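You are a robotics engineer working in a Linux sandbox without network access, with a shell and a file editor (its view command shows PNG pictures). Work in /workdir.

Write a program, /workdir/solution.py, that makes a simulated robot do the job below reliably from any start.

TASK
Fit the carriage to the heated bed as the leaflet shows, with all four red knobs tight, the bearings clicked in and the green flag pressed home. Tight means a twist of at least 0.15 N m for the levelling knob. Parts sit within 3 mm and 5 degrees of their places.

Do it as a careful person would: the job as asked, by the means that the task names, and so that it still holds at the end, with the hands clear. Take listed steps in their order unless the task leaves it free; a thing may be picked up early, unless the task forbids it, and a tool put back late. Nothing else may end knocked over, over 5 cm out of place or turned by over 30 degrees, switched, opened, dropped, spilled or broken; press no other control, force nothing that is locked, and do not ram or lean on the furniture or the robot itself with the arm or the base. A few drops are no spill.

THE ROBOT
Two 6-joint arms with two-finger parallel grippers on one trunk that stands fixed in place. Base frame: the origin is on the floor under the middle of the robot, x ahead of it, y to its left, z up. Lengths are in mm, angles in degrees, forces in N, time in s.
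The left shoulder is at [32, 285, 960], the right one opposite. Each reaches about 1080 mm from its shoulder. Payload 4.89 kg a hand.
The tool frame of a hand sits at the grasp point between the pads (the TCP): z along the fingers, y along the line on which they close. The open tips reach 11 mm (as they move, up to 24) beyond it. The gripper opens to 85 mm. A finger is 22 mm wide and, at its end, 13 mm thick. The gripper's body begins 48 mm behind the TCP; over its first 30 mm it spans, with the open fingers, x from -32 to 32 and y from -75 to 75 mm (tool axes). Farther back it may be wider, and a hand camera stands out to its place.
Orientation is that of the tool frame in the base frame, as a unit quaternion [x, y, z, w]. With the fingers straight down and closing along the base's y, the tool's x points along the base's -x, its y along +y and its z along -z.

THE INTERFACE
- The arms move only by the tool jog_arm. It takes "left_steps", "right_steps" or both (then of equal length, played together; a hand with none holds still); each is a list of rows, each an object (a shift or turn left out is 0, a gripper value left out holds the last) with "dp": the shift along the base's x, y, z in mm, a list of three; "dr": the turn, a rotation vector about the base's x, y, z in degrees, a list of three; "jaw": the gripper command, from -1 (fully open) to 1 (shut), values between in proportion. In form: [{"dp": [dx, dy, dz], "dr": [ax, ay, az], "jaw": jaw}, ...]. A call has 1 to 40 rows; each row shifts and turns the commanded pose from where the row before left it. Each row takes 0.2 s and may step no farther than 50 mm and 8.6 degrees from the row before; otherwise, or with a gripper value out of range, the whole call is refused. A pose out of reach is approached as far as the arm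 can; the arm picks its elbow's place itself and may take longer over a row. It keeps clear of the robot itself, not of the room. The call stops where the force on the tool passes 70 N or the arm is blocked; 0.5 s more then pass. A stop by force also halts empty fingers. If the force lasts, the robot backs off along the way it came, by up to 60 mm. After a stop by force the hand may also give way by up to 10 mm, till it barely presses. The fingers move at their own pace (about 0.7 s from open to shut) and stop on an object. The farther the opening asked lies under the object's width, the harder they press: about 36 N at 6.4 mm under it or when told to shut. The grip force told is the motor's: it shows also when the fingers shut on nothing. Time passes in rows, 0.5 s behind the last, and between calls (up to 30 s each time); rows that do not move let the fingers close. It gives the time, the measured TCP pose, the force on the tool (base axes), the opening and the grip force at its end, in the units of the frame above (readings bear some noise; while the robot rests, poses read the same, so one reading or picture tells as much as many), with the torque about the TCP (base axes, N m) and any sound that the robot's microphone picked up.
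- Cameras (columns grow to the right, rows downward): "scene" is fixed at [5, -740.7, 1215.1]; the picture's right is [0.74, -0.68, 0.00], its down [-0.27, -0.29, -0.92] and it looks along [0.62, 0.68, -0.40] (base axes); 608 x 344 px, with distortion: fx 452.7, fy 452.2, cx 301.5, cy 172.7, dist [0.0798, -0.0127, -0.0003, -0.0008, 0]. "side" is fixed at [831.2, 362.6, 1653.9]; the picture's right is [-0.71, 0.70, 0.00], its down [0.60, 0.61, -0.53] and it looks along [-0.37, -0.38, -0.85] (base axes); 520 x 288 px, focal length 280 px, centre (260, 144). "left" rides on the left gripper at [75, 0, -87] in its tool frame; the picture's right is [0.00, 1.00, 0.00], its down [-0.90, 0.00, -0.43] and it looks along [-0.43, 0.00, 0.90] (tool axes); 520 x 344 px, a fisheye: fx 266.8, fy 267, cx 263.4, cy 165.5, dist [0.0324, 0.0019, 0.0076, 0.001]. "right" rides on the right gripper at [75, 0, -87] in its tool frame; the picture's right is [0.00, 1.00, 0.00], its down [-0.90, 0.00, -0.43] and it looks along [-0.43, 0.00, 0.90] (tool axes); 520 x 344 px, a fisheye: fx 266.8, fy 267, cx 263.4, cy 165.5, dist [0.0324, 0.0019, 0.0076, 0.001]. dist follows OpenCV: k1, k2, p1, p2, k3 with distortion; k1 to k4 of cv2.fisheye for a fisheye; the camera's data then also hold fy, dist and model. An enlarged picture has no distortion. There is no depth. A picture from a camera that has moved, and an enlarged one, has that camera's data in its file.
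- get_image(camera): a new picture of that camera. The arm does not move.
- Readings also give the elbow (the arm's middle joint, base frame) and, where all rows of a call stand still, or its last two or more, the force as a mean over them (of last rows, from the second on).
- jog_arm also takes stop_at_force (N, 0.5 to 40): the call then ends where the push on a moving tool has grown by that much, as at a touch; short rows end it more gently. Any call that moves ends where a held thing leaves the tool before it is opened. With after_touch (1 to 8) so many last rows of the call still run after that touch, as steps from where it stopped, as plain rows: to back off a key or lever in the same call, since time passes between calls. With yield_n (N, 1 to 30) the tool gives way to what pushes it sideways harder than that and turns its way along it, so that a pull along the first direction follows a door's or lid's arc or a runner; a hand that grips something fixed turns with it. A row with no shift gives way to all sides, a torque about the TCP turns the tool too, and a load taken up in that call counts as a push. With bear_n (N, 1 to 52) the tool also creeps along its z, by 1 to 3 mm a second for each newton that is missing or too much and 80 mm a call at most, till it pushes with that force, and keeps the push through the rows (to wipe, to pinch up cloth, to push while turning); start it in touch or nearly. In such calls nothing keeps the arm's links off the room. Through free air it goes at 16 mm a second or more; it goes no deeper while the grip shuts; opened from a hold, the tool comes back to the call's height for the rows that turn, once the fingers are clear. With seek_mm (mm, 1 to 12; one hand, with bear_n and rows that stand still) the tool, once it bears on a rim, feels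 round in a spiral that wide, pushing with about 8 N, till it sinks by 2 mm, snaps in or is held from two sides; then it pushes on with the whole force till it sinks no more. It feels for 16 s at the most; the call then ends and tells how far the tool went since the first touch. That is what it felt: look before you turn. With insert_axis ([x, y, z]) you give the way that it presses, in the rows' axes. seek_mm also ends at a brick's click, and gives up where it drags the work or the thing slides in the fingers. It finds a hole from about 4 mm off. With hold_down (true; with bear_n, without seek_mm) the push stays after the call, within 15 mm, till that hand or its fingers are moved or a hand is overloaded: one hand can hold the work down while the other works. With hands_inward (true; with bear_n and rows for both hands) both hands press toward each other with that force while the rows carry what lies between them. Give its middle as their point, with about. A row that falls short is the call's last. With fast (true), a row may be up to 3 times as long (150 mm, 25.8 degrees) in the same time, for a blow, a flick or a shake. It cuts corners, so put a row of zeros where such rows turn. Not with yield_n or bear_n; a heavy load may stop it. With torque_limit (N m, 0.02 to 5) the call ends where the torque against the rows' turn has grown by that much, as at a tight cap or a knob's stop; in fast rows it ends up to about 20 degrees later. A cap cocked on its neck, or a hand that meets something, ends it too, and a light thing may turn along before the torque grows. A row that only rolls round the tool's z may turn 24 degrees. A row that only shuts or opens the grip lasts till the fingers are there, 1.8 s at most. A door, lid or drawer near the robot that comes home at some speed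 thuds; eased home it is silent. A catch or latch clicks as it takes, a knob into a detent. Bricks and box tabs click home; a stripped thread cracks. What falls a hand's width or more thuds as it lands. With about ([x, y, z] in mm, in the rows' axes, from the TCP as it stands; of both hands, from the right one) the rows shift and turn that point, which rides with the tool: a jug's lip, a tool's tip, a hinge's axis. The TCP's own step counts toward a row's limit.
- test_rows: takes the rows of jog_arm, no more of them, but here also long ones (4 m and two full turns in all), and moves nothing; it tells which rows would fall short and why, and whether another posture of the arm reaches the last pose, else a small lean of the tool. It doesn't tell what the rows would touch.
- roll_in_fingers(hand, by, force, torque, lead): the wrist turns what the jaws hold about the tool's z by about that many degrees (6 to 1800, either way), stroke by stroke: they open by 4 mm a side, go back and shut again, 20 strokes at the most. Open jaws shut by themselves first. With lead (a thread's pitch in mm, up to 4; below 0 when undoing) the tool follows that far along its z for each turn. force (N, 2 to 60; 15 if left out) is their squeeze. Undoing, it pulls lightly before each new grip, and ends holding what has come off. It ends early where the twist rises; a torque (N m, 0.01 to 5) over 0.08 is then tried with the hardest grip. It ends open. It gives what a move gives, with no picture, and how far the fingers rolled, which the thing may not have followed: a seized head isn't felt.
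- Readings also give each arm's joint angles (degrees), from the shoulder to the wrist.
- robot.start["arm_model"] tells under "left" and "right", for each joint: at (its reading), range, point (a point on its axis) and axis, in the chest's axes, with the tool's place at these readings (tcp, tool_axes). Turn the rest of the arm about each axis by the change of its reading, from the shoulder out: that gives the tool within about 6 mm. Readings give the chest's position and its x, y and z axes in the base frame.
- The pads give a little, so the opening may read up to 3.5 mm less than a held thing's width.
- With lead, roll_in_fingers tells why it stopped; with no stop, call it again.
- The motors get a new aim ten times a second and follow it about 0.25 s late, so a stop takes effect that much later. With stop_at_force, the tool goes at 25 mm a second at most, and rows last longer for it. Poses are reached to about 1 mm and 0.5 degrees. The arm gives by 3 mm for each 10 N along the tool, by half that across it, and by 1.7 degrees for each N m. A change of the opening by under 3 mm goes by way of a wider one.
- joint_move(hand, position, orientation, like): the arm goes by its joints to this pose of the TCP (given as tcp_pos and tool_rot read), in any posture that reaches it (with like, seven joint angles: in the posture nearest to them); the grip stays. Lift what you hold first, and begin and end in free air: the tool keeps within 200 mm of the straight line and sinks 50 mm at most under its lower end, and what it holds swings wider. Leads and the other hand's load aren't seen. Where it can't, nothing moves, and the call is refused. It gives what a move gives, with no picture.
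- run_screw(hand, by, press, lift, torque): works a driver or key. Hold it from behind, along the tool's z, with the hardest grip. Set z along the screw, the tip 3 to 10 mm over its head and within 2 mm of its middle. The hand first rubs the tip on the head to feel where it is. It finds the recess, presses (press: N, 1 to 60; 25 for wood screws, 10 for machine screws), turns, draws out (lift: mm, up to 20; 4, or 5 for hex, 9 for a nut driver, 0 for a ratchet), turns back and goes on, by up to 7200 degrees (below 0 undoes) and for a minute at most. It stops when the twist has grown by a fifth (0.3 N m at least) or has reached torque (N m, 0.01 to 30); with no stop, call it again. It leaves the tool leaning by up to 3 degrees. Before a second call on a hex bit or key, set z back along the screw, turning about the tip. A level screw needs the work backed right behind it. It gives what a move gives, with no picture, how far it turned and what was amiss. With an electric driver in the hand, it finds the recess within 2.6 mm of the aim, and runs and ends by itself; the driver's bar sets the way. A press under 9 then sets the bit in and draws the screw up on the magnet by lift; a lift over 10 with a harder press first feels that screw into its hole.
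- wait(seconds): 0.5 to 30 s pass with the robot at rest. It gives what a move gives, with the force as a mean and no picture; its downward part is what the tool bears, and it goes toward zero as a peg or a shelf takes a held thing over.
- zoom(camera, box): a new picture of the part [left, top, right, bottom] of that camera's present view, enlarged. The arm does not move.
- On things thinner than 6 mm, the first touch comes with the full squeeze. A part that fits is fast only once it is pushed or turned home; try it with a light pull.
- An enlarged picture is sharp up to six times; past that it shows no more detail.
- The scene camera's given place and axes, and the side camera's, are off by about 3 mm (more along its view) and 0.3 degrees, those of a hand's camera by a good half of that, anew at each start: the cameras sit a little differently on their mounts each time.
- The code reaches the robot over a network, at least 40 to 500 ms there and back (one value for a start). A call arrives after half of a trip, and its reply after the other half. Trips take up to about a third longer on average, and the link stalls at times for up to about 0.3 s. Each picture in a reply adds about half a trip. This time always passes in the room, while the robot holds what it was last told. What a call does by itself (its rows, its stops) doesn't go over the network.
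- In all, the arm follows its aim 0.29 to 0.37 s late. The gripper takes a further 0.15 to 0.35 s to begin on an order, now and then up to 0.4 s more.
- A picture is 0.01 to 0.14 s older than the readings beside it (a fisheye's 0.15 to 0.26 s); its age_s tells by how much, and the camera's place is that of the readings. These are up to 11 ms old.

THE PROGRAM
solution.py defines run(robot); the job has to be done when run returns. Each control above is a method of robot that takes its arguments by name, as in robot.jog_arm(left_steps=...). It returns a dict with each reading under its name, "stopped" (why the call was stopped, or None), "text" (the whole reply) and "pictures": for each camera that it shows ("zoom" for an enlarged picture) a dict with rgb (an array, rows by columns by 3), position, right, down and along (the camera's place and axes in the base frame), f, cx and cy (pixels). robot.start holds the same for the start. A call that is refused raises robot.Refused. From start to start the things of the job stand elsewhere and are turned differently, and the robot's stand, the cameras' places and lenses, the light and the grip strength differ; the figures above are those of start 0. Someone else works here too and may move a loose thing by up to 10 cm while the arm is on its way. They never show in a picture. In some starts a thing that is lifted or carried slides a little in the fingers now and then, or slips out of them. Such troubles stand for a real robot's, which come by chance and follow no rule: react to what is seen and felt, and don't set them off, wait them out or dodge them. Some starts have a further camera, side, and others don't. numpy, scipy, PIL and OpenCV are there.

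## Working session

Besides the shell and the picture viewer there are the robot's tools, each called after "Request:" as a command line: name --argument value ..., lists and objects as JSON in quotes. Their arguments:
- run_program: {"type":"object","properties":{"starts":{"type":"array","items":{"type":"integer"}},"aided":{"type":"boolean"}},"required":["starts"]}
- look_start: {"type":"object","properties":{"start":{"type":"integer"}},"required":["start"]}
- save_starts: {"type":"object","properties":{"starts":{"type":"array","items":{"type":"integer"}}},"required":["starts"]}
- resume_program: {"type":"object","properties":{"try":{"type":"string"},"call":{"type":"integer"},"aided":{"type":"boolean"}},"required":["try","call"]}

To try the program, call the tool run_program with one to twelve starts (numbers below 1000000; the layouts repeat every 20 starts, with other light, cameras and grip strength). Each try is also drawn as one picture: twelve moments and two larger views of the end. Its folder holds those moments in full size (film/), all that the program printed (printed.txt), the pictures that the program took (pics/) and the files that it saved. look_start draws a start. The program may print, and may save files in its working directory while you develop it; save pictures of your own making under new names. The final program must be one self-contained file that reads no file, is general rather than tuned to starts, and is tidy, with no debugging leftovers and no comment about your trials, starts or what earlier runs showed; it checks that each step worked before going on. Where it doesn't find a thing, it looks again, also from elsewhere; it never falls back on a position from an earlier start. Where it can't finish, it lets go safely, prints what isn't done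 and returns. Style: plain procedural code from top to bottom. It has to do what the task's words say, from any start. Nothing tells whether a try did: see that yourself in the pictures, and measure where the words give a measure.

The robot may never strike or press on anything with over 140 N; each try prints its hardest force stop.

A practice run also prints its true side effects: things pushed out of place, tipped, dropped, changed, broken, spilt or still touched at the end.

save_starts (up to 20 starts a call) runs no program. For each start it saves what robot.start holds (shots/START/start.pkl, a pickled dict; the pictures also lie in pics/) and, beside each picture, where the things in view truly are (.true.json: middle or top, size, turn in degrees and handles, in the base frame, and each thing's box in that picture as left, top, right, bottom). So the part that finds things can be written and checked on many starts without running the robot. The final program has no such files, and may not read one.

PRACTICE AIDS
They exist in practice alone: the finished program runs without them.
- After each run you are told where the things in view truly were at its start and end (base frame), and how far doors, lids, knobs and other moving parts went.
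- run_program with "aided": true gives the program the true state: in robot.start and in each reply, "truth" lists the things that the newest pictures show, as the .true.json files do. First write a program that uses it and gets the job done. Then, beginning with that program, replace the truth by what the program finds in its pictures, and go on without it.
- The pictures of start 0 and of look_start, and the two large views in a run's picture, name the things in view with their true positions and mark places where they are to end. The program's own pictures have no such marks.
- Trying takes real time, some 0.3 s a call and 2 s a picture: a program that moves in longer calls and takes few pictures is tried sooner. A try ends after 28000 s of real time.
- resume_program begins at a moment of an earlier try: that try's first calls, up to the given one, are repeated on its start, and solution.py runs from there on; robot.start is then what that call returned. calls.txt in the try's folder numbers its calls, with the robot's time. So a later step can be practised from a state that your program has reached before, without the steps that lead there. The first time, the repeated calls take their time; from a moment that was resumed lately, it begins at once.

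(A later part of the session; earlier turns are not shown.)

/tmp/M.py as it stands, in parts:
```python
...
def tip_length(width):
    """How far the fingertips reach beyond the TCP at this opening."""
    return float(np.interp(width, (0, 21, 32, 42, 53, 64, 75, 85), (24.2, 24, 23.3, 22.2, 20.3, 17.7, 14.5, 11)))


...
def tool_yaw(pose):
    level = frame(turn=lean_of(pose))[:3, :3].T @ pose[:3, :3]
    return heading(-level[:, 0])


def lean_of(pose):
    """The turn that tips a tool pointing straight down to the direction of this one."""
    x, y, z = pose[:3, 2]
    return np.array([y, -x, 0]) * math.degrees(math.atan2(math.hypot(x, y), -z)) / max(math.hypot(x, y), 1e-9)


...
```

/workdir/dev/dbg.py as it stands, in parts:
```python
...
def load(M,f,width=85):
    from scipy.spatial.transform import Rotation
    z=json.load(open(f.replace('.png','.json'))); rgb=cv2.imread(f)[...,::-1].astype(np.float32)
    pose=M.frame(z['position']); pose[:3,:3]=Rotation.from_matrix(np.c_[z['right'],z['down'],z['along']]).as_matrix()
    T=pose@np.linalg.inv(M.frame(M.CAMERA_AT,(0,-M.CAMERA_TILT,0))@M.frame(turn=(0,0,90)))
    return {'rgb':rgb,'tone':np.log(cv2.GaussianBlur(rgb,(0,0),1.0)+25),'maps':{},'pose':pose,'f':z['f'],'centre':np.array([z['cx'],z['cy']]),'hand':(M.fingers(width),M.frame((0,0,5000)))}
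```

View /tmp/a.png

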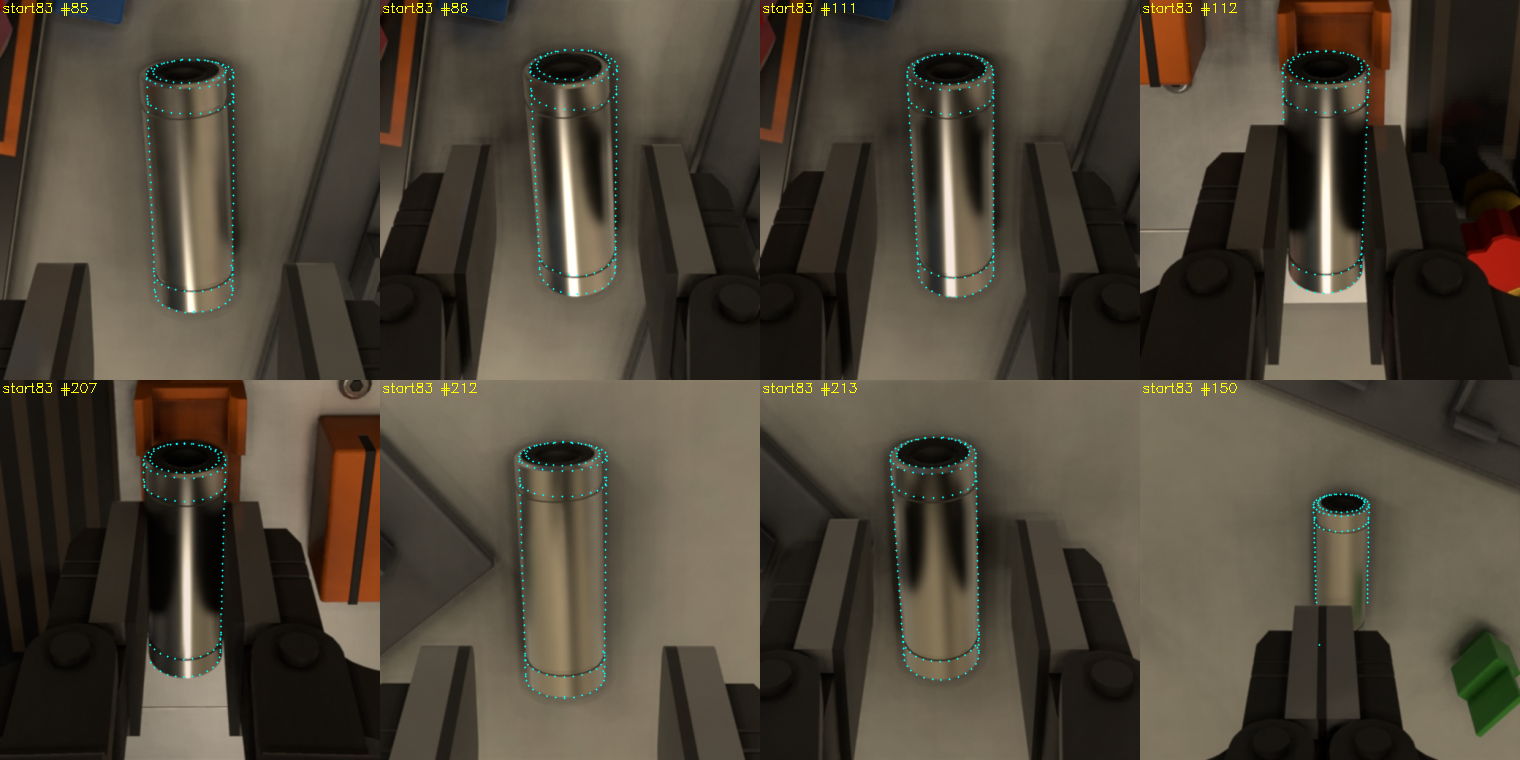

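```bash
cd /workdir; cat > /tmp/q.py <<'E'
import pickle,sys,numpy as np
sys.path[:0]=['/tmp']
import M
R=pickle.load(open('runs/020_start83/rec.pkl','rb'))
rec=R['rec']
print([ (t['kind'],np.round(t['pose'][:3,3],1)) for t in R['things'][:5]])
for n in (85,86,90,91,110,111,143,144,205,206,212,213):
    r=rec[n]; k,T,s=r['fits'][-1]
    print(n,np.round(r['tool'][:3,3],1),r['open'],'tip z',round(r['tool'][2,3]-M.tip_length(r['open']),1),np.round(T[:3,3],1),round(M.tool_yaw(r['tool'])), np.round(M.lean_of(r['tool']),1))
E
python3 /tmp/q.py; grep calibrate runs/020_start8*/log.txt; sed -n '655,700p' runs/020_start83/calls.txt | tr '\n' ';'
```

```text
[('bench', array([344.4, -30.4, 740.4])), ('next workplace', array([343. , -31.8, 736.4])), ('bed', array([344.4, -30.6, 740.4])), ('leaflet', array([ 606.5, -138.3,  736.4])), ('rest', array([521.1,  71.1, 736.4]))]
85 [475.4  15.7 815. ] 26.1 tip z 791.3 [475.   14.9 747.9] -79 [-0.1 -0.   0. ]
86 [475.2  14.4 774.1] 26.1 tip z 750.4 [475.1  15.8 747.9] -79 [-0.1 -0.   0. ]
90 [475.7  15.7 815.3] 26.1 tip z 791.6 [475.5  15.2 747.9] -72 [0.1 0.2 0. ]
91 [475.9  15.5 774.3] 26.1 tip z 750.6 [475.3  15.3 747.9] -72 [0.1 0.2 0. ]
110 [475.5  15.4 815.4] 26.1 tip z 791.7 [474.7  15.2 747.9] -77 [-0.1 -0.2  0. ]
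111 [475.2  15.4 774.8] 26.1 tip z 751.1 [474.5  15.  747.9] -77 [-0.1 -0.2  0. ]
143 [ 406.1 -241.8  814.7] 26.4 tip z 791.0 [ 407.3 -242.9  747.9] 83 [ 0.2 -0.   0. ]
144 [ 406.5 -242.9  776.1] 26.4 tip z 752.4 [ 406.1 -242.1  747.9] 83 [ 0.2 -0.   0. ]
205 [583.5 144.6 815.2] 26.0 tip z 791.5 [584.3 145.7 747.9] 21 [ 0.  -0.3  0. ]
206 [584.8 146.2 776. ] 26.0 tip z 752.3 [584.2 145.7 747.9] 21 [ 0.  -0.3  0. ]
212 [487.9 228.5 815.4] 25.7 tip z 791.7 [487.7 228.  747.9] 50 [-0.3  0.1  0. ]
213 [487.8 227.3 774.6] 25.7 tip z 750.9 [487.8 227.6 747.9] 50 [-0.3  0.1  0. ]
runs/020_start80/log.txt:45 calibrate right [445.0,20.1,739.5][0.0,0.0,-90.0] [0.7,0.3,-0.2][-0.2,0.0,-0.0]
runs/020_start80/log.txt:78 calibrate left [445.3,18.9,741.0][-0.0,0.0,-89.9] [-2.3,-1.2,1.5][-0.1,-0.1,0.0]
runs/020_start83/log.txt:47 calibrate right [344.4,-30.4,740.4][-0.0,0.0,-90.0] [0.9,1.5,-2.8][-0.1,-0.0,-0.0]
runs/020_start83/log.txt:84 calibrate left [343.2,-30.1,739.9][0.1,0.0,-90.1] [0.8,0.6,-3.1][0.0,0.2,-0.0]
runs/020_start84/log.txt:43 calibrate right [345.4,-29.5,740.2][0.1,0.0,-90.0] [-0.6,-2.6,-2.6][0.0,0.1,0.2]
runs/020_start84/log.txt:76 calibrate left [346.0,-29.6,739.8][0.2,0.1,-90.1] [0.7,-0.6,-0.2][-0.0,-0.1,0.0]
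runs/020_start87/log.txt:44 calibrate right [445.2,69.4,739.9][0.1,-0.0,-90.0] [0.8,0.4,0.7][0.0,0.0,0.1]
runs/020_start87/log.txt:76 calibrate left [445.4,68.9,740.2][0.0,0.0,-90.0] [-0.1,1.4,2.2][-0.1,0.2,0.1]
655 1535.5 s jog_arm;656 1535.9 s zoom;657 1544.9 s jog_arm;658 1547.3 s jog_arm;659 1547.7 s zoom;660 1551.4 s jog_arm;661 1551.7 s zoom;662 1554.0 s jog_arm;663 1556.5 s jog_arm;664 1561.0 s jog_arm;665 1561.3 s zoom;666 1568.2 s jog_arm;667 1568.5 s zoom;668 1571.4 s jog_arm;669 1571.7 s zoom;670 1579.2 s jog_arm;671 1581.8 s jog_arm;672 1582.2 s zoom;673 1586.0 s jog_arm;674 1586.4 s zoom;675 1588.7 s jog_arm;676 1591.1 s jog_arm;677 1595.4 s jog_arm;678 1595.7 s zoom;679 1602.4 s jog_arm;680 1602.8 s zoom;681 1605.6 s jog_arm;682 1606.0 s zoom;683 1612.4 s jog_arm;684 1614.8 s jog_arm;685 1615.2 s zoom;686 1618.8 s jog_arm;687 1619.2 s zoom;688 1621.7 s jog_arm;689 1624.1 s jog_arm;690 1628.4 s jog_arm;691 1628.7 s zoom;692 1635.5 s jog_arm;693 1635.9 s zoom;694 1638.9 s jog_arm;695 1639.3 s zoom;696 1647.1 s jog_arm;697 1649.6 s jog_arm;698 1649.9 s zoom;699 1653.8 s jog_arm;700 1654.2 s zoom;
```

```bash
cd /workdir; awk '$1>=1473' runs/020_start87/log.txt | grep -v stock | cut -c1-230; awk '$1>=336' runs/020_start84/log.txt | cut -c1-150 | head -12;  awk '$1>=167 && $1<=210' runs/020_start87/log.txt | cut -c1-150
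```

```text
1473   tighten True
1473 TRY knob ok
1486   locate bearing #87 sc 0.40 True [579.7,158.7,750.5][-111.1,42.2,97.3] top 760.9 cpu 1
1486   plan left cost 9.5 w 15 open 26 lean 10 cpu 7
1498     pick_up #88 share 0.97 col 1.00
1502     pick_up #89 share 0.95 col 1.00
1510   pick True open 14.6
1513   inhand #90 steady 0.89 d [0.0,1.1,-0.0][0.0,0.3,0.5]
1513   base #91 0.92 [-0.3,0.5,-0.0][-0.0,-0.0,-0.0]
1526   push gap 4.0 xy [-0.3,-1.0] F [0.06, -0.14, -0.5] []
1535   inhand #92 steady 0.82 d [2.2,-1.4,-0.0][-0.0,-0.2,-0.4]
1535   base #93 0.77 [0.3,-0.1,0.0][-0.0,0.0,-0.0]
1548   push gap 3.4 xy [0.9,-1.3] F [-0.18, -0.27, -0.59] []
1559   push gap 0.0 xy [0.7,1.7] F [0.41, 0.02, -0.55] []
1566   SET DOWN
1566 TRY bearing FAILED
1577   locate bearing #96 sc 0.38 True [516.3,230.5,747.4][-121.5,11.7,121.5] top 754.9 cpu 0
1577   plan left cost 4.5 w 15 open 26 lean 0 cpu 0
1582     pick_up #97 share 0.93 col 1.00
1585     pick_up #98 share 0.97 col 1.00
1593   pick True open 14.8
1598   inhand #99 steady 0.85 d [-0.5,0.6,-0.0][0.0,0.3,-0.1]
1598   base #100 0.89 [-0.3,-0.0,-0.0][-0.0,-0.0,-0.0]
1610     JOG left stopped in row 12 (left hand): the force on the tool changed by as much as was asked; the commanded pose now l ['heard: snap'] [478.7,38.3,796.1] open 14.8 F [3.3, 0.1, -0.3]
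1610   push gap -0.1 xy [-0.3,-0.1] F [0.29, -0.23, -0.28] ['heard: snap']
1627   push gap -0.3 xy [0.2,-0.5] F [-0.1, -0.08, -0.09] ['heard: snap']
1628   press_home True
1628 TRY bearing ok
1651   locate bearing #105 sc 0.23 False [487.7,161.2,747.4][-0.6,90.0,0.6] top 754.9 cpu 1
1651 TRY bearing FAILED
1670   locate bearing #108 sc 0.20 True [479.4,36.5,765.5][-74.9,76.4,64.5] top 776.3 cpu 1
1670   plan right cost 9.6 w 15 open 26 lean 0 cpu 7
1687     pick_up #109 share 0.60 col 1.00
1690     pick_up #110 share 0.61 col 1.00
1694   pick False open 26.3
1694 TRY bearing FAILED
1722   locate bearing #113 sc 0.43 True [480.0,33.5,778.9][-71.0,69.1,70.0] top 786.7 cpu 1
1722   plan right cost 8.5 w 15 open 26 lean 0 cpu 7
1736     pick_up #114 share 0.65 col 0.95
1740     pick_up #115 share 0.51 col 0.91
1744     JOG right None ['heard: pop'] [478.7,37.2,797.3] open 14.5 F [1.3, -0.9, 0.7]
1748   pick True open 14.5
1750   inhand #116 steady 0.73 d [-0.3,-0.7,0.0][-0.0,0.2,0.1]
1750   base #117 0.77 [-0.0,-0.2,0.0][-0.0,0.0,-0.0]
1762   push gap 4.3 xy [0.9,-0.4] F [-0.13, 0.26, -0.18] []
1767   inhand #118 steady 0.80 d [0.5,0.1,0.0][-0.0,0.1,0.5]
1767   base #119 0.74 [0.4,0.1,0.0][-0.0,0.0,0.0]
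1779     JOG right stopped in row 12 (right hand): the force on the tool changed by as much as was asked; the commanded pose now  ['heard: snap'] [478.7,100.1,797.3] open 14.5 F [0.3, 0.9, -0.3]
1779   push gap 1.7 xy [0.3,-0.4] F [0.15, -0.05, -0.16] ['heard: snap']
1796   push gap 0.2 xy [2.5,0.4] F [0.33, -0.34, 0.05] ['heard: snap']
1797   press_home True
1797 TRY bearing ok
1810   locate bearing #121 sc 0.29 True [584.2,268.8,747.4][-81.4,60.5,81.4] top 754.9 cpu 0
1810   plan left cost 9.4 w 45.0 open 56.0 lean 32 cpu 9
1826     pick_up #122 share 0.91 col 1.00
1830     pick_up #123 share 0.87 col 1.00
1837   pick True open 44.9
1841   inhand #124 steady 0.95 d [-0.4,-1.6,-0.0][-0.0,-0.0,0.1]
1841   base #125 0.86 [0.4,-0.6,0.0][0.0,-0.0,-0.0]
1854     JOG left stopped in row 12 (left hand): the force on the tool changed by as much as was asked; the commanded pose now l ['heard: snap'] [411.0,70.6,801.3] open 44.9 F [1.6, -0.6, 0.7]
1854   push gap 0.2 xy [0.4,-0.0] F [-0.3, -0.23, -0.24] ['heard: snap']
1867   push gap -0.1 xy [-0.2,0.7] F [0.42, -0.07, -0.29] ['heard: snap']
1869   press_home True
1869 TRY bearing ok
1875   locate flag #127 sc 0.38 True [631.7,162.4,746.9][0.3,1.1,8.2] top 783.0 cpu 2
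1875   plan left cost 5.0 w 18 open 29 lean 0 cpu 1
1882     pick_up #128 share 0.78 col 1.00
1886     pick_up #129 share 0.76 col 0.98
1893   pick True open 17.9
1898   inhand #130 steady 0.72 d [-1.7,0.5,5.0][-0.0,4.2,-0.0] SLID
1898   base #131 0.91 [-0.1,0.1,-0.0][0.0,-0.0,-0.1]
1901   inhand #132 steady 0.77 d [0.0,0.2,0.0][-0.1,-0.1,0.1]
1901   base #133 0.80 [0.0,0.2,-0.0][0.0,-0.0,-0.0]
1915     JOG left None ['heard: snap'] [422.9,125.0,808.0] open 17.9 F [-1.8, 0.4, 13.9]
1915   push gap -3.6 xy [0.7,-0.3] F [-1.75, -0.03, 14.61] ['heard: snap']
1932   push gap -0.3 xy [-1.5,0.9] F [0.16, 0.24, -0.25] ['heard: snap']
1934   press_home True
1934 TRY flag ok
1941 END cpu 116
336     seen_on_seat #44 share 0.86 col 1.00
336   seated long spacer [-0.6,-0.0,0.0]
336 TRY long spacer ok
336 TRY long spacer FAILED
340   stock #45 cpu 1 [('ca', 0.66), ('kn', 0.62), ('kn', 0.51), ('kn', 0.41), ('kn', 0.4), ('lo', 0.27), ('fl', 0.39), ('be', 0.31), ('be', 0.28), ('
340 TRY long spacer FAILED
344   stock #46 cpu 1 [('ca', 0.66), ('kn', 0.62), ('kn', 0.54), ('kn', 0.42), ('kn', 0.42), ('lo', 0.1), ('fl', 0.39), ('be', 0.31), ('be', 0.28), ('
348   stock #47 cpu 1 [('ca', 0.66), ('kn', 0.72), ('kn', 0.62), ('kn', 0.62), ('kn', 0.47), ('lo', 0.12), ('fl', 0.39), ('be', 0.31), ('be', 0.28), (
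352   stock #48 cpu 1 [('ca', 0.66), ('kn', 0.72), ('kn', 0.62), ('kn', 0.61), ('kn', 0.47), ('lo', 0.12), ('fl', 0.38), ('be', 0.31), ('be', 0.28), (
363   stock #49 cpu 3 [('ca', 0.66), ('kn', 0.72), ('kn', 0.62), ('kn', 0.61), ('kn', 0.47), ('lo', 0.12), ('fl', 0.38), ('be', 0.27), ('be', 0.26), (
370   stock #50 cpu 2 [('ca', 0.66), ('kn', 0.72), ('kn', 0.62), ('kn', 0.61), ('kn', 0.47), ('lo', 0.12), ('fl', 0.38), ('be', 0.42), ('be', 0.38), (
376   stock #51 cpu 2 [('ca', 0.66), ('kn', 0.72), ('kn', 0.62), ('kn', 0.61), ('kn', 0.47), ('lo', 0.12), ('fl', 0.38), ('be', 0.42), ('be', 0.38), (
167     seen_on_seat #26 share 0.95 col 0.90
167   seated strain relief [0.4,-1.0,-0.0]
167 TRY strain relief ok
177   locate short spacer #28 sc 0.29 True [282.2,-226.1,770.9][129.6,-0.4,-124.9] top 779.2 cpu 1
177   plan left cost 17.3 w 16 open 27 lean 33 cpu 11
203     pick_up #29 share 0.39 col 1.00
209   pick False open 27.8
209 TRY short spacer FAILED
```

```bash
cd /workdir; cat > /tmp/q.py <<'E'
import sys,numpy as np,cv2
sys.path[:0]=['/tmp','/workdir/dev']
import M,show
for run,n in (('020_start80',100),('020_start80',166),('020_start80',153),('020_start80',178)):
    p,rec=show.pic(run,n)
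    h,s,v=cv2.split(cv2.cvtColor(cv2.GaussianBlur(p['rgb'],(0,0),1),cv2.COLOR_RGB2HSV))
    g=(h>80)&(h<140)&(s>0.3)
    print(n,'green px',g.sum(),'v pct',np.percentile(v[g],[5,25,50,75]).round(),'s pct',np.percentile(s[g],[5,25,50]).round(2))
    d=(v<35)&(v>8)&~g
    print('   dark others',d.sum(),'s pct',np.percentile(s[d],[50,90,99]).round(2), np.percentile(h[d&(s>0.45)],[5,50,95]) if (d&(s>0.45)).any() else '')
E
python3 /tmp/q.py; cat /tmp/l3.py; cat /tmp/t.py | head -50
```

```text
100 green px 18953 v pct [14. 19. 25. 37.] s pct [0.45 0.69 0.73]
   dark others 76055 s pct [0.24 0.35 0.92] [16.53735008 22.82098866 62.20099812]
166 green px 42013 v pct [ 4. 12. 16. 22.] s pct [0.56 0.74 0.78]
   dark others 76904 s pct [0.43 0.56 0.96] [19.38760414 29.68659592 51.50690727]
153 green px 26355 v pct [13. 44. 78. 87.] s pct [0.39 0.41 0.45]
   dark others 42486 s pct [0.34 0.6  0.98] [13.42526326 28.47733498 45.63355999]
178 green px 25997 v pct [17. 49. 85. 94.] s pct [0.38 0.41 0.45]
   dark others 39567 s pct [0.33 0.67 0.98] [13.87970638 26.86682129 38.45619125]
import sys; sys.path[:0]=['/tmp']
from l import *
BAD=('63:7','63:8','63:9','64:9','65:7','65:8','65:9','68:7')
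CASES=None
def evaluate(label,order=1,verbose=False,kinds=('bearing',)):
    E=[]
    for name,part,pics,t in cases(kinds):
        if name in BAD: continue
        k=part['kind']; ok=M.locate(part,pics[::order]); T=part['pose']; m=M.middle_of(k,T); ax=T[:3,2]
        h=M.heading(ax); e=M.upright(0,0,0,-h)[:3,:3]@(m-np.array(t['centre']))
        yaw=(h-t['yaw']+45)%90-45 if t['tilt']==0 else 0
        E.append([*e,yaw,np.degrees(np.arcsin(ax[2])),ok])
        if verbose: print(name,np.round(E[-1],1),t['tilt'],getattr(M,'DBG',''))
    E=np.array(E); print(label,'rms',np.sqrt((E**2).mean(0)).round(2),'max',abs(E).max(0).round(1),flush=True)
if __name__=='__main__':
    evaluate('old'); evaluate('old rev',-1)
    S=M.SIGNS
    M.SHAPES['bearing']=M.joined(M.drum(0,0,(-22,22),7.5),M.marks(*[M.ring(0,0,z*a,r,n) for a in S for z,r,n in((17.5,7.5,28),(22,7.5,28),(22.5,6.3,40))]))
    evaluate('nosil'); evaluate('nosil rev',-1,True)
import sys,time; sys.path[:0]=['/tmp','/workdir/dev']
import M
from M import *
from dbg import *
NAME={'bed carriage':'carriage','levelling knob':'knob','end stop flag':'flag','linear bearing':'bearing'}
for f in sorted(glob.glob('/workdir/runs/01[345]_start*/survey.pkl'))[int(sys.argv[1])::2]:
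    d=pickle.load(open(f,'rb')); tr=d['truth']; s=int(f[-13:-11])
    st=pickle.load(open(f'/workdir/shots/{s-20}/start.pkl','rb')); note(st)
    for h in HANDS: offset[h]=np.eye(4); arm[h]=st['arm_model'][h]; aim[h]=tool(h)
    things[:]=d['things']; parts.clear(); t0=time.time()
    for p in d['pics'][d['n'][1]:d['n'][2]]: take_stock(full(p[0]))
    out=f"{s} {time.time()-t0:.0f}s n={len(parts)} "
    for k in COUNTS:
        T=[t for t in tr if NAME.get(t['name'],t['name'])==k]
        e=[min(norm(middle_of(k,p['pose'])[:2]-t['centre'][:2]) for t in T) for p in likely(k)]
        if len(e)<COUNTS[k] or max(e)>6: out+=f' BAD {k} {np.round(e)}'
    L=[t for n in ('short spacer','linear bearing','end stop flag','strain relief') for t in tr if t['name']==n]
    for t,p in zip(L,d['pics'][d['n'][2]:]):
        k=NAME.get(t['name'],t['name']); p=full(p[0]); part=min([q for q in parts if q['kind']==k],key=lambda q:norm(middle_of(k,q['pose'])-t['centre']))
        t0=time.time(); q=min([full(x[0]) for x in d['pics'][d['n'][1]:d['n'][2]]],key=lambda x:abs(norm(project(x,part['pose'][:3,3])-260)-200)); ok=locate(part,[p,q]); t1=time.time()
        sh=fit(SHAPES[k],part['pose'],[p],ON_BENCH,reaches=(.4,))[1]
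        step=[x for x in STEPS if x[0]==k][0]; bed=things[2]['pose']; n=len(things)
        if step[1]=='carriage': things.append({'kind':'carriage','pose':bed@upright(0,0,24)})
        if k=='short spacer': things.append({'kind':'strain relief','pose':bed@STEPS[0][2]})
        g=plan_grasp(part,known(step[1])[0]['pose']@step[2]); del things[n:]; r=''
        if not g: g=plan_grasp(part,at_rest(k,part['way'],free_spot(part),heading(part['pose'][:3,1])-60)); r='RELOC'
        out+=f"| {k[:2]}{'' if ok else ' NO'} {sh*likeness(p,k,part['pose']):.2f} dz{top_of(k,part['pose'])-t['foot_top_z'][1]:.0f} {t1-t0:.0f}+{time.time()-t1:.0f}s "+(f"{r}c{g['cost']:.0f}L{norm(lean_of(g['pose'])):.0f}" if g else 'NOPLAN')
    print(out)
```

```bash
cd /workdir; grep -h seen_on_seat runs/020_start8*/log.txt | awk '{printf "%s/%s ", $5,$7}'; echo; grep -h "pick_up" runs/020_start8*/log.txt | awk '{printf "%s/%s ", $5,$7}'; echo; cat /tmp/l.py; grep -h "seated\| base " runs/020_start8*/log.txt | cut -c1-70 | awk '{$1="";printf "%s;", $0}'
```

```text
0.95/0.94 0.86/1.00 0.94/1.00 0.97/1.00 0.97/1.00 0.90/1.00 0.97/0.91 0.91/1.00 0.93/1.00 0.84/1.00 0.96/1.00 0.75/1.00 0.98/0.91 0.91/1.00 0.96/1.00 0.86/1.00 0.95/0.90 0.93/1.00 0.94/1.00 0.94/1.00 0.96/1.00 0.91/1.00 
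0.96/1.00 0.97/1.00 0.87/1.00 0.62/1.00 0.85/1.00 0.86/1.00 0.84/1.00 0.84/1.00 0.82/1.00 0.86/1.00 0.86/1.00 0.88/1.00 0.83/1.00 0.64/1.00 0.86/1.00 0.85/1.00 0.91/1.00 0.71/1.00 0.85/1.00 0.68/1.00 0.89/1.00 0.91/1.00 0.50/1.00 0.48/1.00 0.87/1.00 0.95/1.00 0.92/1.00 0.86/1.00 0.78/1.00 0.80/1.00 0.44/0.93 0.51/0.93 0.72/1.00 0.64/0.52 0.83/1.00 0.60/0.29 0.83/1.00 0.89/1.00 0.76/1.00 0.66/0.43 0.96/1.00 0.00/0.00 0.98/1.00 0.93/1.00 0.85/1.00 0.89/1.00 0.89/1.00 0.79/1.00 0.80/1.00 0.89/1.00 0.91/1.00 0.88/1.00 0.78/1.00 0.75/1.00 0.91/1.00 0.66/1.00 0.91/1.00 0.74/1.00 0.90/1.00 0.74/1.00 0.91/1.00 0.67/1.00 0.65/1.00 0.72/1.00 0.70/1.00 0.65/1.00 0.61/1.00 0.92/1.00 0.65/1.00 0.70/1.00 0.61/1.00 0.94/1.00 0.89/1.00 0.93/1.00 0.62/0.91 0.52/0.93 0.56/0.85 0.58/0.85 0.64/0.82 0.74/0.91 0.61/0.91 0.57/0.81 0.69/1.00 0.93/1.00 0.94/1.00 0.94/1.00 0.65/1.00 0.96/1.00 0.70/1.00 0.62/1.00 0.64/1.00 0.75/1.00 0.98/1.00 0.92/1.00 0.80/1.00 0.82/1.00 0.88/1.00 0.88/1.00 0.82/1.00 0.92/1.00 0.97/1.00 0.92/1.00 0.39/1.00 0.89/1.00 0.86/1.00 0.84/1.00 0.73/1.00 0.87/1.00 0.89/1.00 0.81/1.00 0.86/1.00 0.90/1.00 0.88/1.00 0.93/1.00 0.93/1.00 0.86/1.00 0.82/1.00 0.84/1.00 0.67/1.00 0.77/1.00 0.63/1.00 0.97/1.00 0.95/1.00 0.93/1.00 0.97/1.00 0.60/1.00 0.61/1.00 0.65/0.95 0.51/0.91 0.91/1.00 0.87/1.00 0.78/1.00 0.76/0.98 
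import sys,glob,pickle,cv2,numpy as np,time
sys.path[:0]=['/tmp','/workdir/dev']
import M,dbg
NAME={'bearing':'linear bearing','knob':'levelling knob','flag':'end stop flag','carriage':'bed carriage'}
def full(p):
    rgb=cv2.imdecode(p['jpg'],1).astype(np.float32)
    return {**p,'rgb':rgb,'tone':np.log(cv2.GaussianBlur(rgb,(0,0),1.0)+25),'maps':{},'hand':(M.fingers(85),p['tool'])}
def cases(kinds):
    for f in sorted(glob.glob('/workdir/runs/*/locate.pkl')):
        d=pickle.load(open(f,'rb')); M.things[:]=d['things']; M.parts[:]=d['parts']
        for i,l in enumerate(d['looks']):
            k=l['part']['kind']
            if k not in kinds or not l['pics']: continue
            ts=[t for t in l['truth'] if NAME.get(k,k) in str(t.get('name'))]
            m=M.middle_of(k,l['part']['pose'])
            t=min(ts,key=lambda t:np.linalg.norm(np.array(t['centre'])-m)) if ts else None
            yield f.split('/')[-2][-2:]+f':{i}',l['part'],[full(p) for p in l['pics']],t
if __name__=='__main__':
    ims=[]
    for name,part,pics,t in cases(sys.argv[1].split(',')):
        k=part['kind']; t0=time.time(); ok=M.locate(part,pics); T=part['pose']; m=M.middle_of(k,T)
        e=m-np.array(t['centre']); ax=T[:3,2]
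        turn=t['yaw']
        if k=='bearing':
            h=M.heading(ax); e=M.upright(0,0,0,-h)[:3,:3]@e; extra=f"yaw {(h-turn+45)%90-45:5.1f} tilt {np.degrees(np.arcsin(ax[2])):5.1f}"
        else: extra=f"tilt {np.degrees(np.arccos(min(1,abs(ax[2])))):5.1f}"
        print(name,k,ok,np.round(e,1),extra,'z',t['centre'][2],'T',t['tilt'],getattr(M,'DBG',''),f'{time.time()-t0:.1f}s',flush=True)
        for p in pics:
            im=dbg.overlay(M,p,[(k,T)]); s=260/max(im.shape[:2]); im=cv2.resize(im,None,fx=s,fy=s,interpolation=cv2.INTER_AREA)
            c=np.zeros((260,260,3),np.uint8); c[:im.shape[0],:im.shape[1]]=im[:260,:260]; cv2.putText(c,name,(2,12),0,0.45,(0,255,255),1); ims.append(c)
    while len(ims)%6: ims.append(ims[0]*0)
    for j in range(0,len(ims),30):
        cv2.imwrite(f'/tmp/l{j//30}.png',np.vstack([np.hstack(ims[i:i+6]) for i in range(j,min(j+30,len(ims)),6)]))
 base #25 0.97 [0.1,0.1,0.0][0.0,0.0,0.0]; seated strain relief [-0.5,1.0,-0.0]; seated short spacer [0.7,1.4,0.0]; seated long spacer [-0.5,-0.2,-0.0]; seated long spacer [-0.1,-1.1,-0.0]; seated long spacer [-0.1,-1.3,-0.0]; base #56 1.00 [0.0,-0.5,0.0][-0.0,0.0,0.0]; seated carriage [0.2,-0.1,-0.0]; base #83 0.72 [0.1,0.2,0.0][-0.0,-0.0,-0.0]; base #89 0.81 [-0.6,-0.1,-0.0][-0.0,-0.0,-0.0]; base #95 0.86 [-0.1,-0.7,-0.0][0.0,-0.0,-0.0]; base #107 0.89 [-0.1,0.9,-0.0][-0.0,0.0,-0.0]; base #109 0.91 [-0.2,-0.1,-0.0][-0.0,-0.0,0.0]; base #30 0.94 [0.2,0.3,-0.0][0.0,-0.0,-0.0]; seated strain relief [0.6,-0.2,-0.0]; seated short spacer [1.1,0.1,-0.0]; seated long spacer [-0.3,0.6,-0.0]; seated long spacer [-1.2,0.1,-0.0]; seated long spacer [0.3,-0.3,-0.0]; base #61 1.00 [-0.0,-0.3,-0.0][-0.0,-0.0,-0.0]; seated carriage [-0.2,-0.0,-0.0]; base #113 0.80 [-0.7,-0.1,0.0][-0.0,-0.0,-0.0]; base #115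 0.83 [0.1,0.2,0.0][-0.0,-0.0,0.0]; base #117 0.70 [0.0,0.0,-0.0][-0.0,-0.0,0.0]; base #146 0.79 [0.1,-0.9,-0.0][-0.0,-0.0,0.0]; base #208 0.69 [0.9,0.3,-0.0][0.0,-0.0,0.0]; base #25 0.90 [-0.3,-0.2,-0.0][-0.0,0.0,0.0]; seated strain relief [-0.1,0.4,-0.0]; seated short spacer [-0.2,-0.5,-0.0]; seated long spacer [0.1,-1.5,-0.0]; seated long spacer [-0.6,-0.0,0.0]; base #25 0.80 [-0.2,-0.0,-0.0][0.0,0.0,-0.0]; seated strain relief [0.4,-1.0,-0.0]; seated short spacer [0.3,-0.9,0.0]; seated long spacer [0.2,-0.7,-0.0]; seated long spacer [0.3,-0.2,-0.0]; seated long spacer [-0.9,-0.1,-0.0]; base #60 1.00 [0.0,-0.3,0.0][-0.0,0.0,0.0]; base #62 1.00 [0.0,-0.0,0.0][-0.0,0.0,0.0]; seated carriage [0.3,0.1,-0.0]; base #91 0.92 [-0.3,0.5,-0.0][-0.0,-0.0,-0.0]; base #93 0.77 [0.3,-0.1,0.0][-0.0,0.0,-0.0]; base #100 0.89 [-0.3,-0.0,-0.0][-0.0,-0.0,-0.0]; base #117 0.77 [-0.0,-0.2,0.0][-0.0,0.0,-0.0]; base #119 0.74 [0.4,0.1,0.0][-0.0,0.0,0.0]; base #125 0.86 [0.4,-0.6,0.0][0.0,-0.0,-0.0]; base #131 0.91 [-0.1,0.1,-0.0][0.0,-0.0,-0.1]; base #133 0.80 [0.0,0.2,-0.0][0.0,-0.0,-0.0];
```

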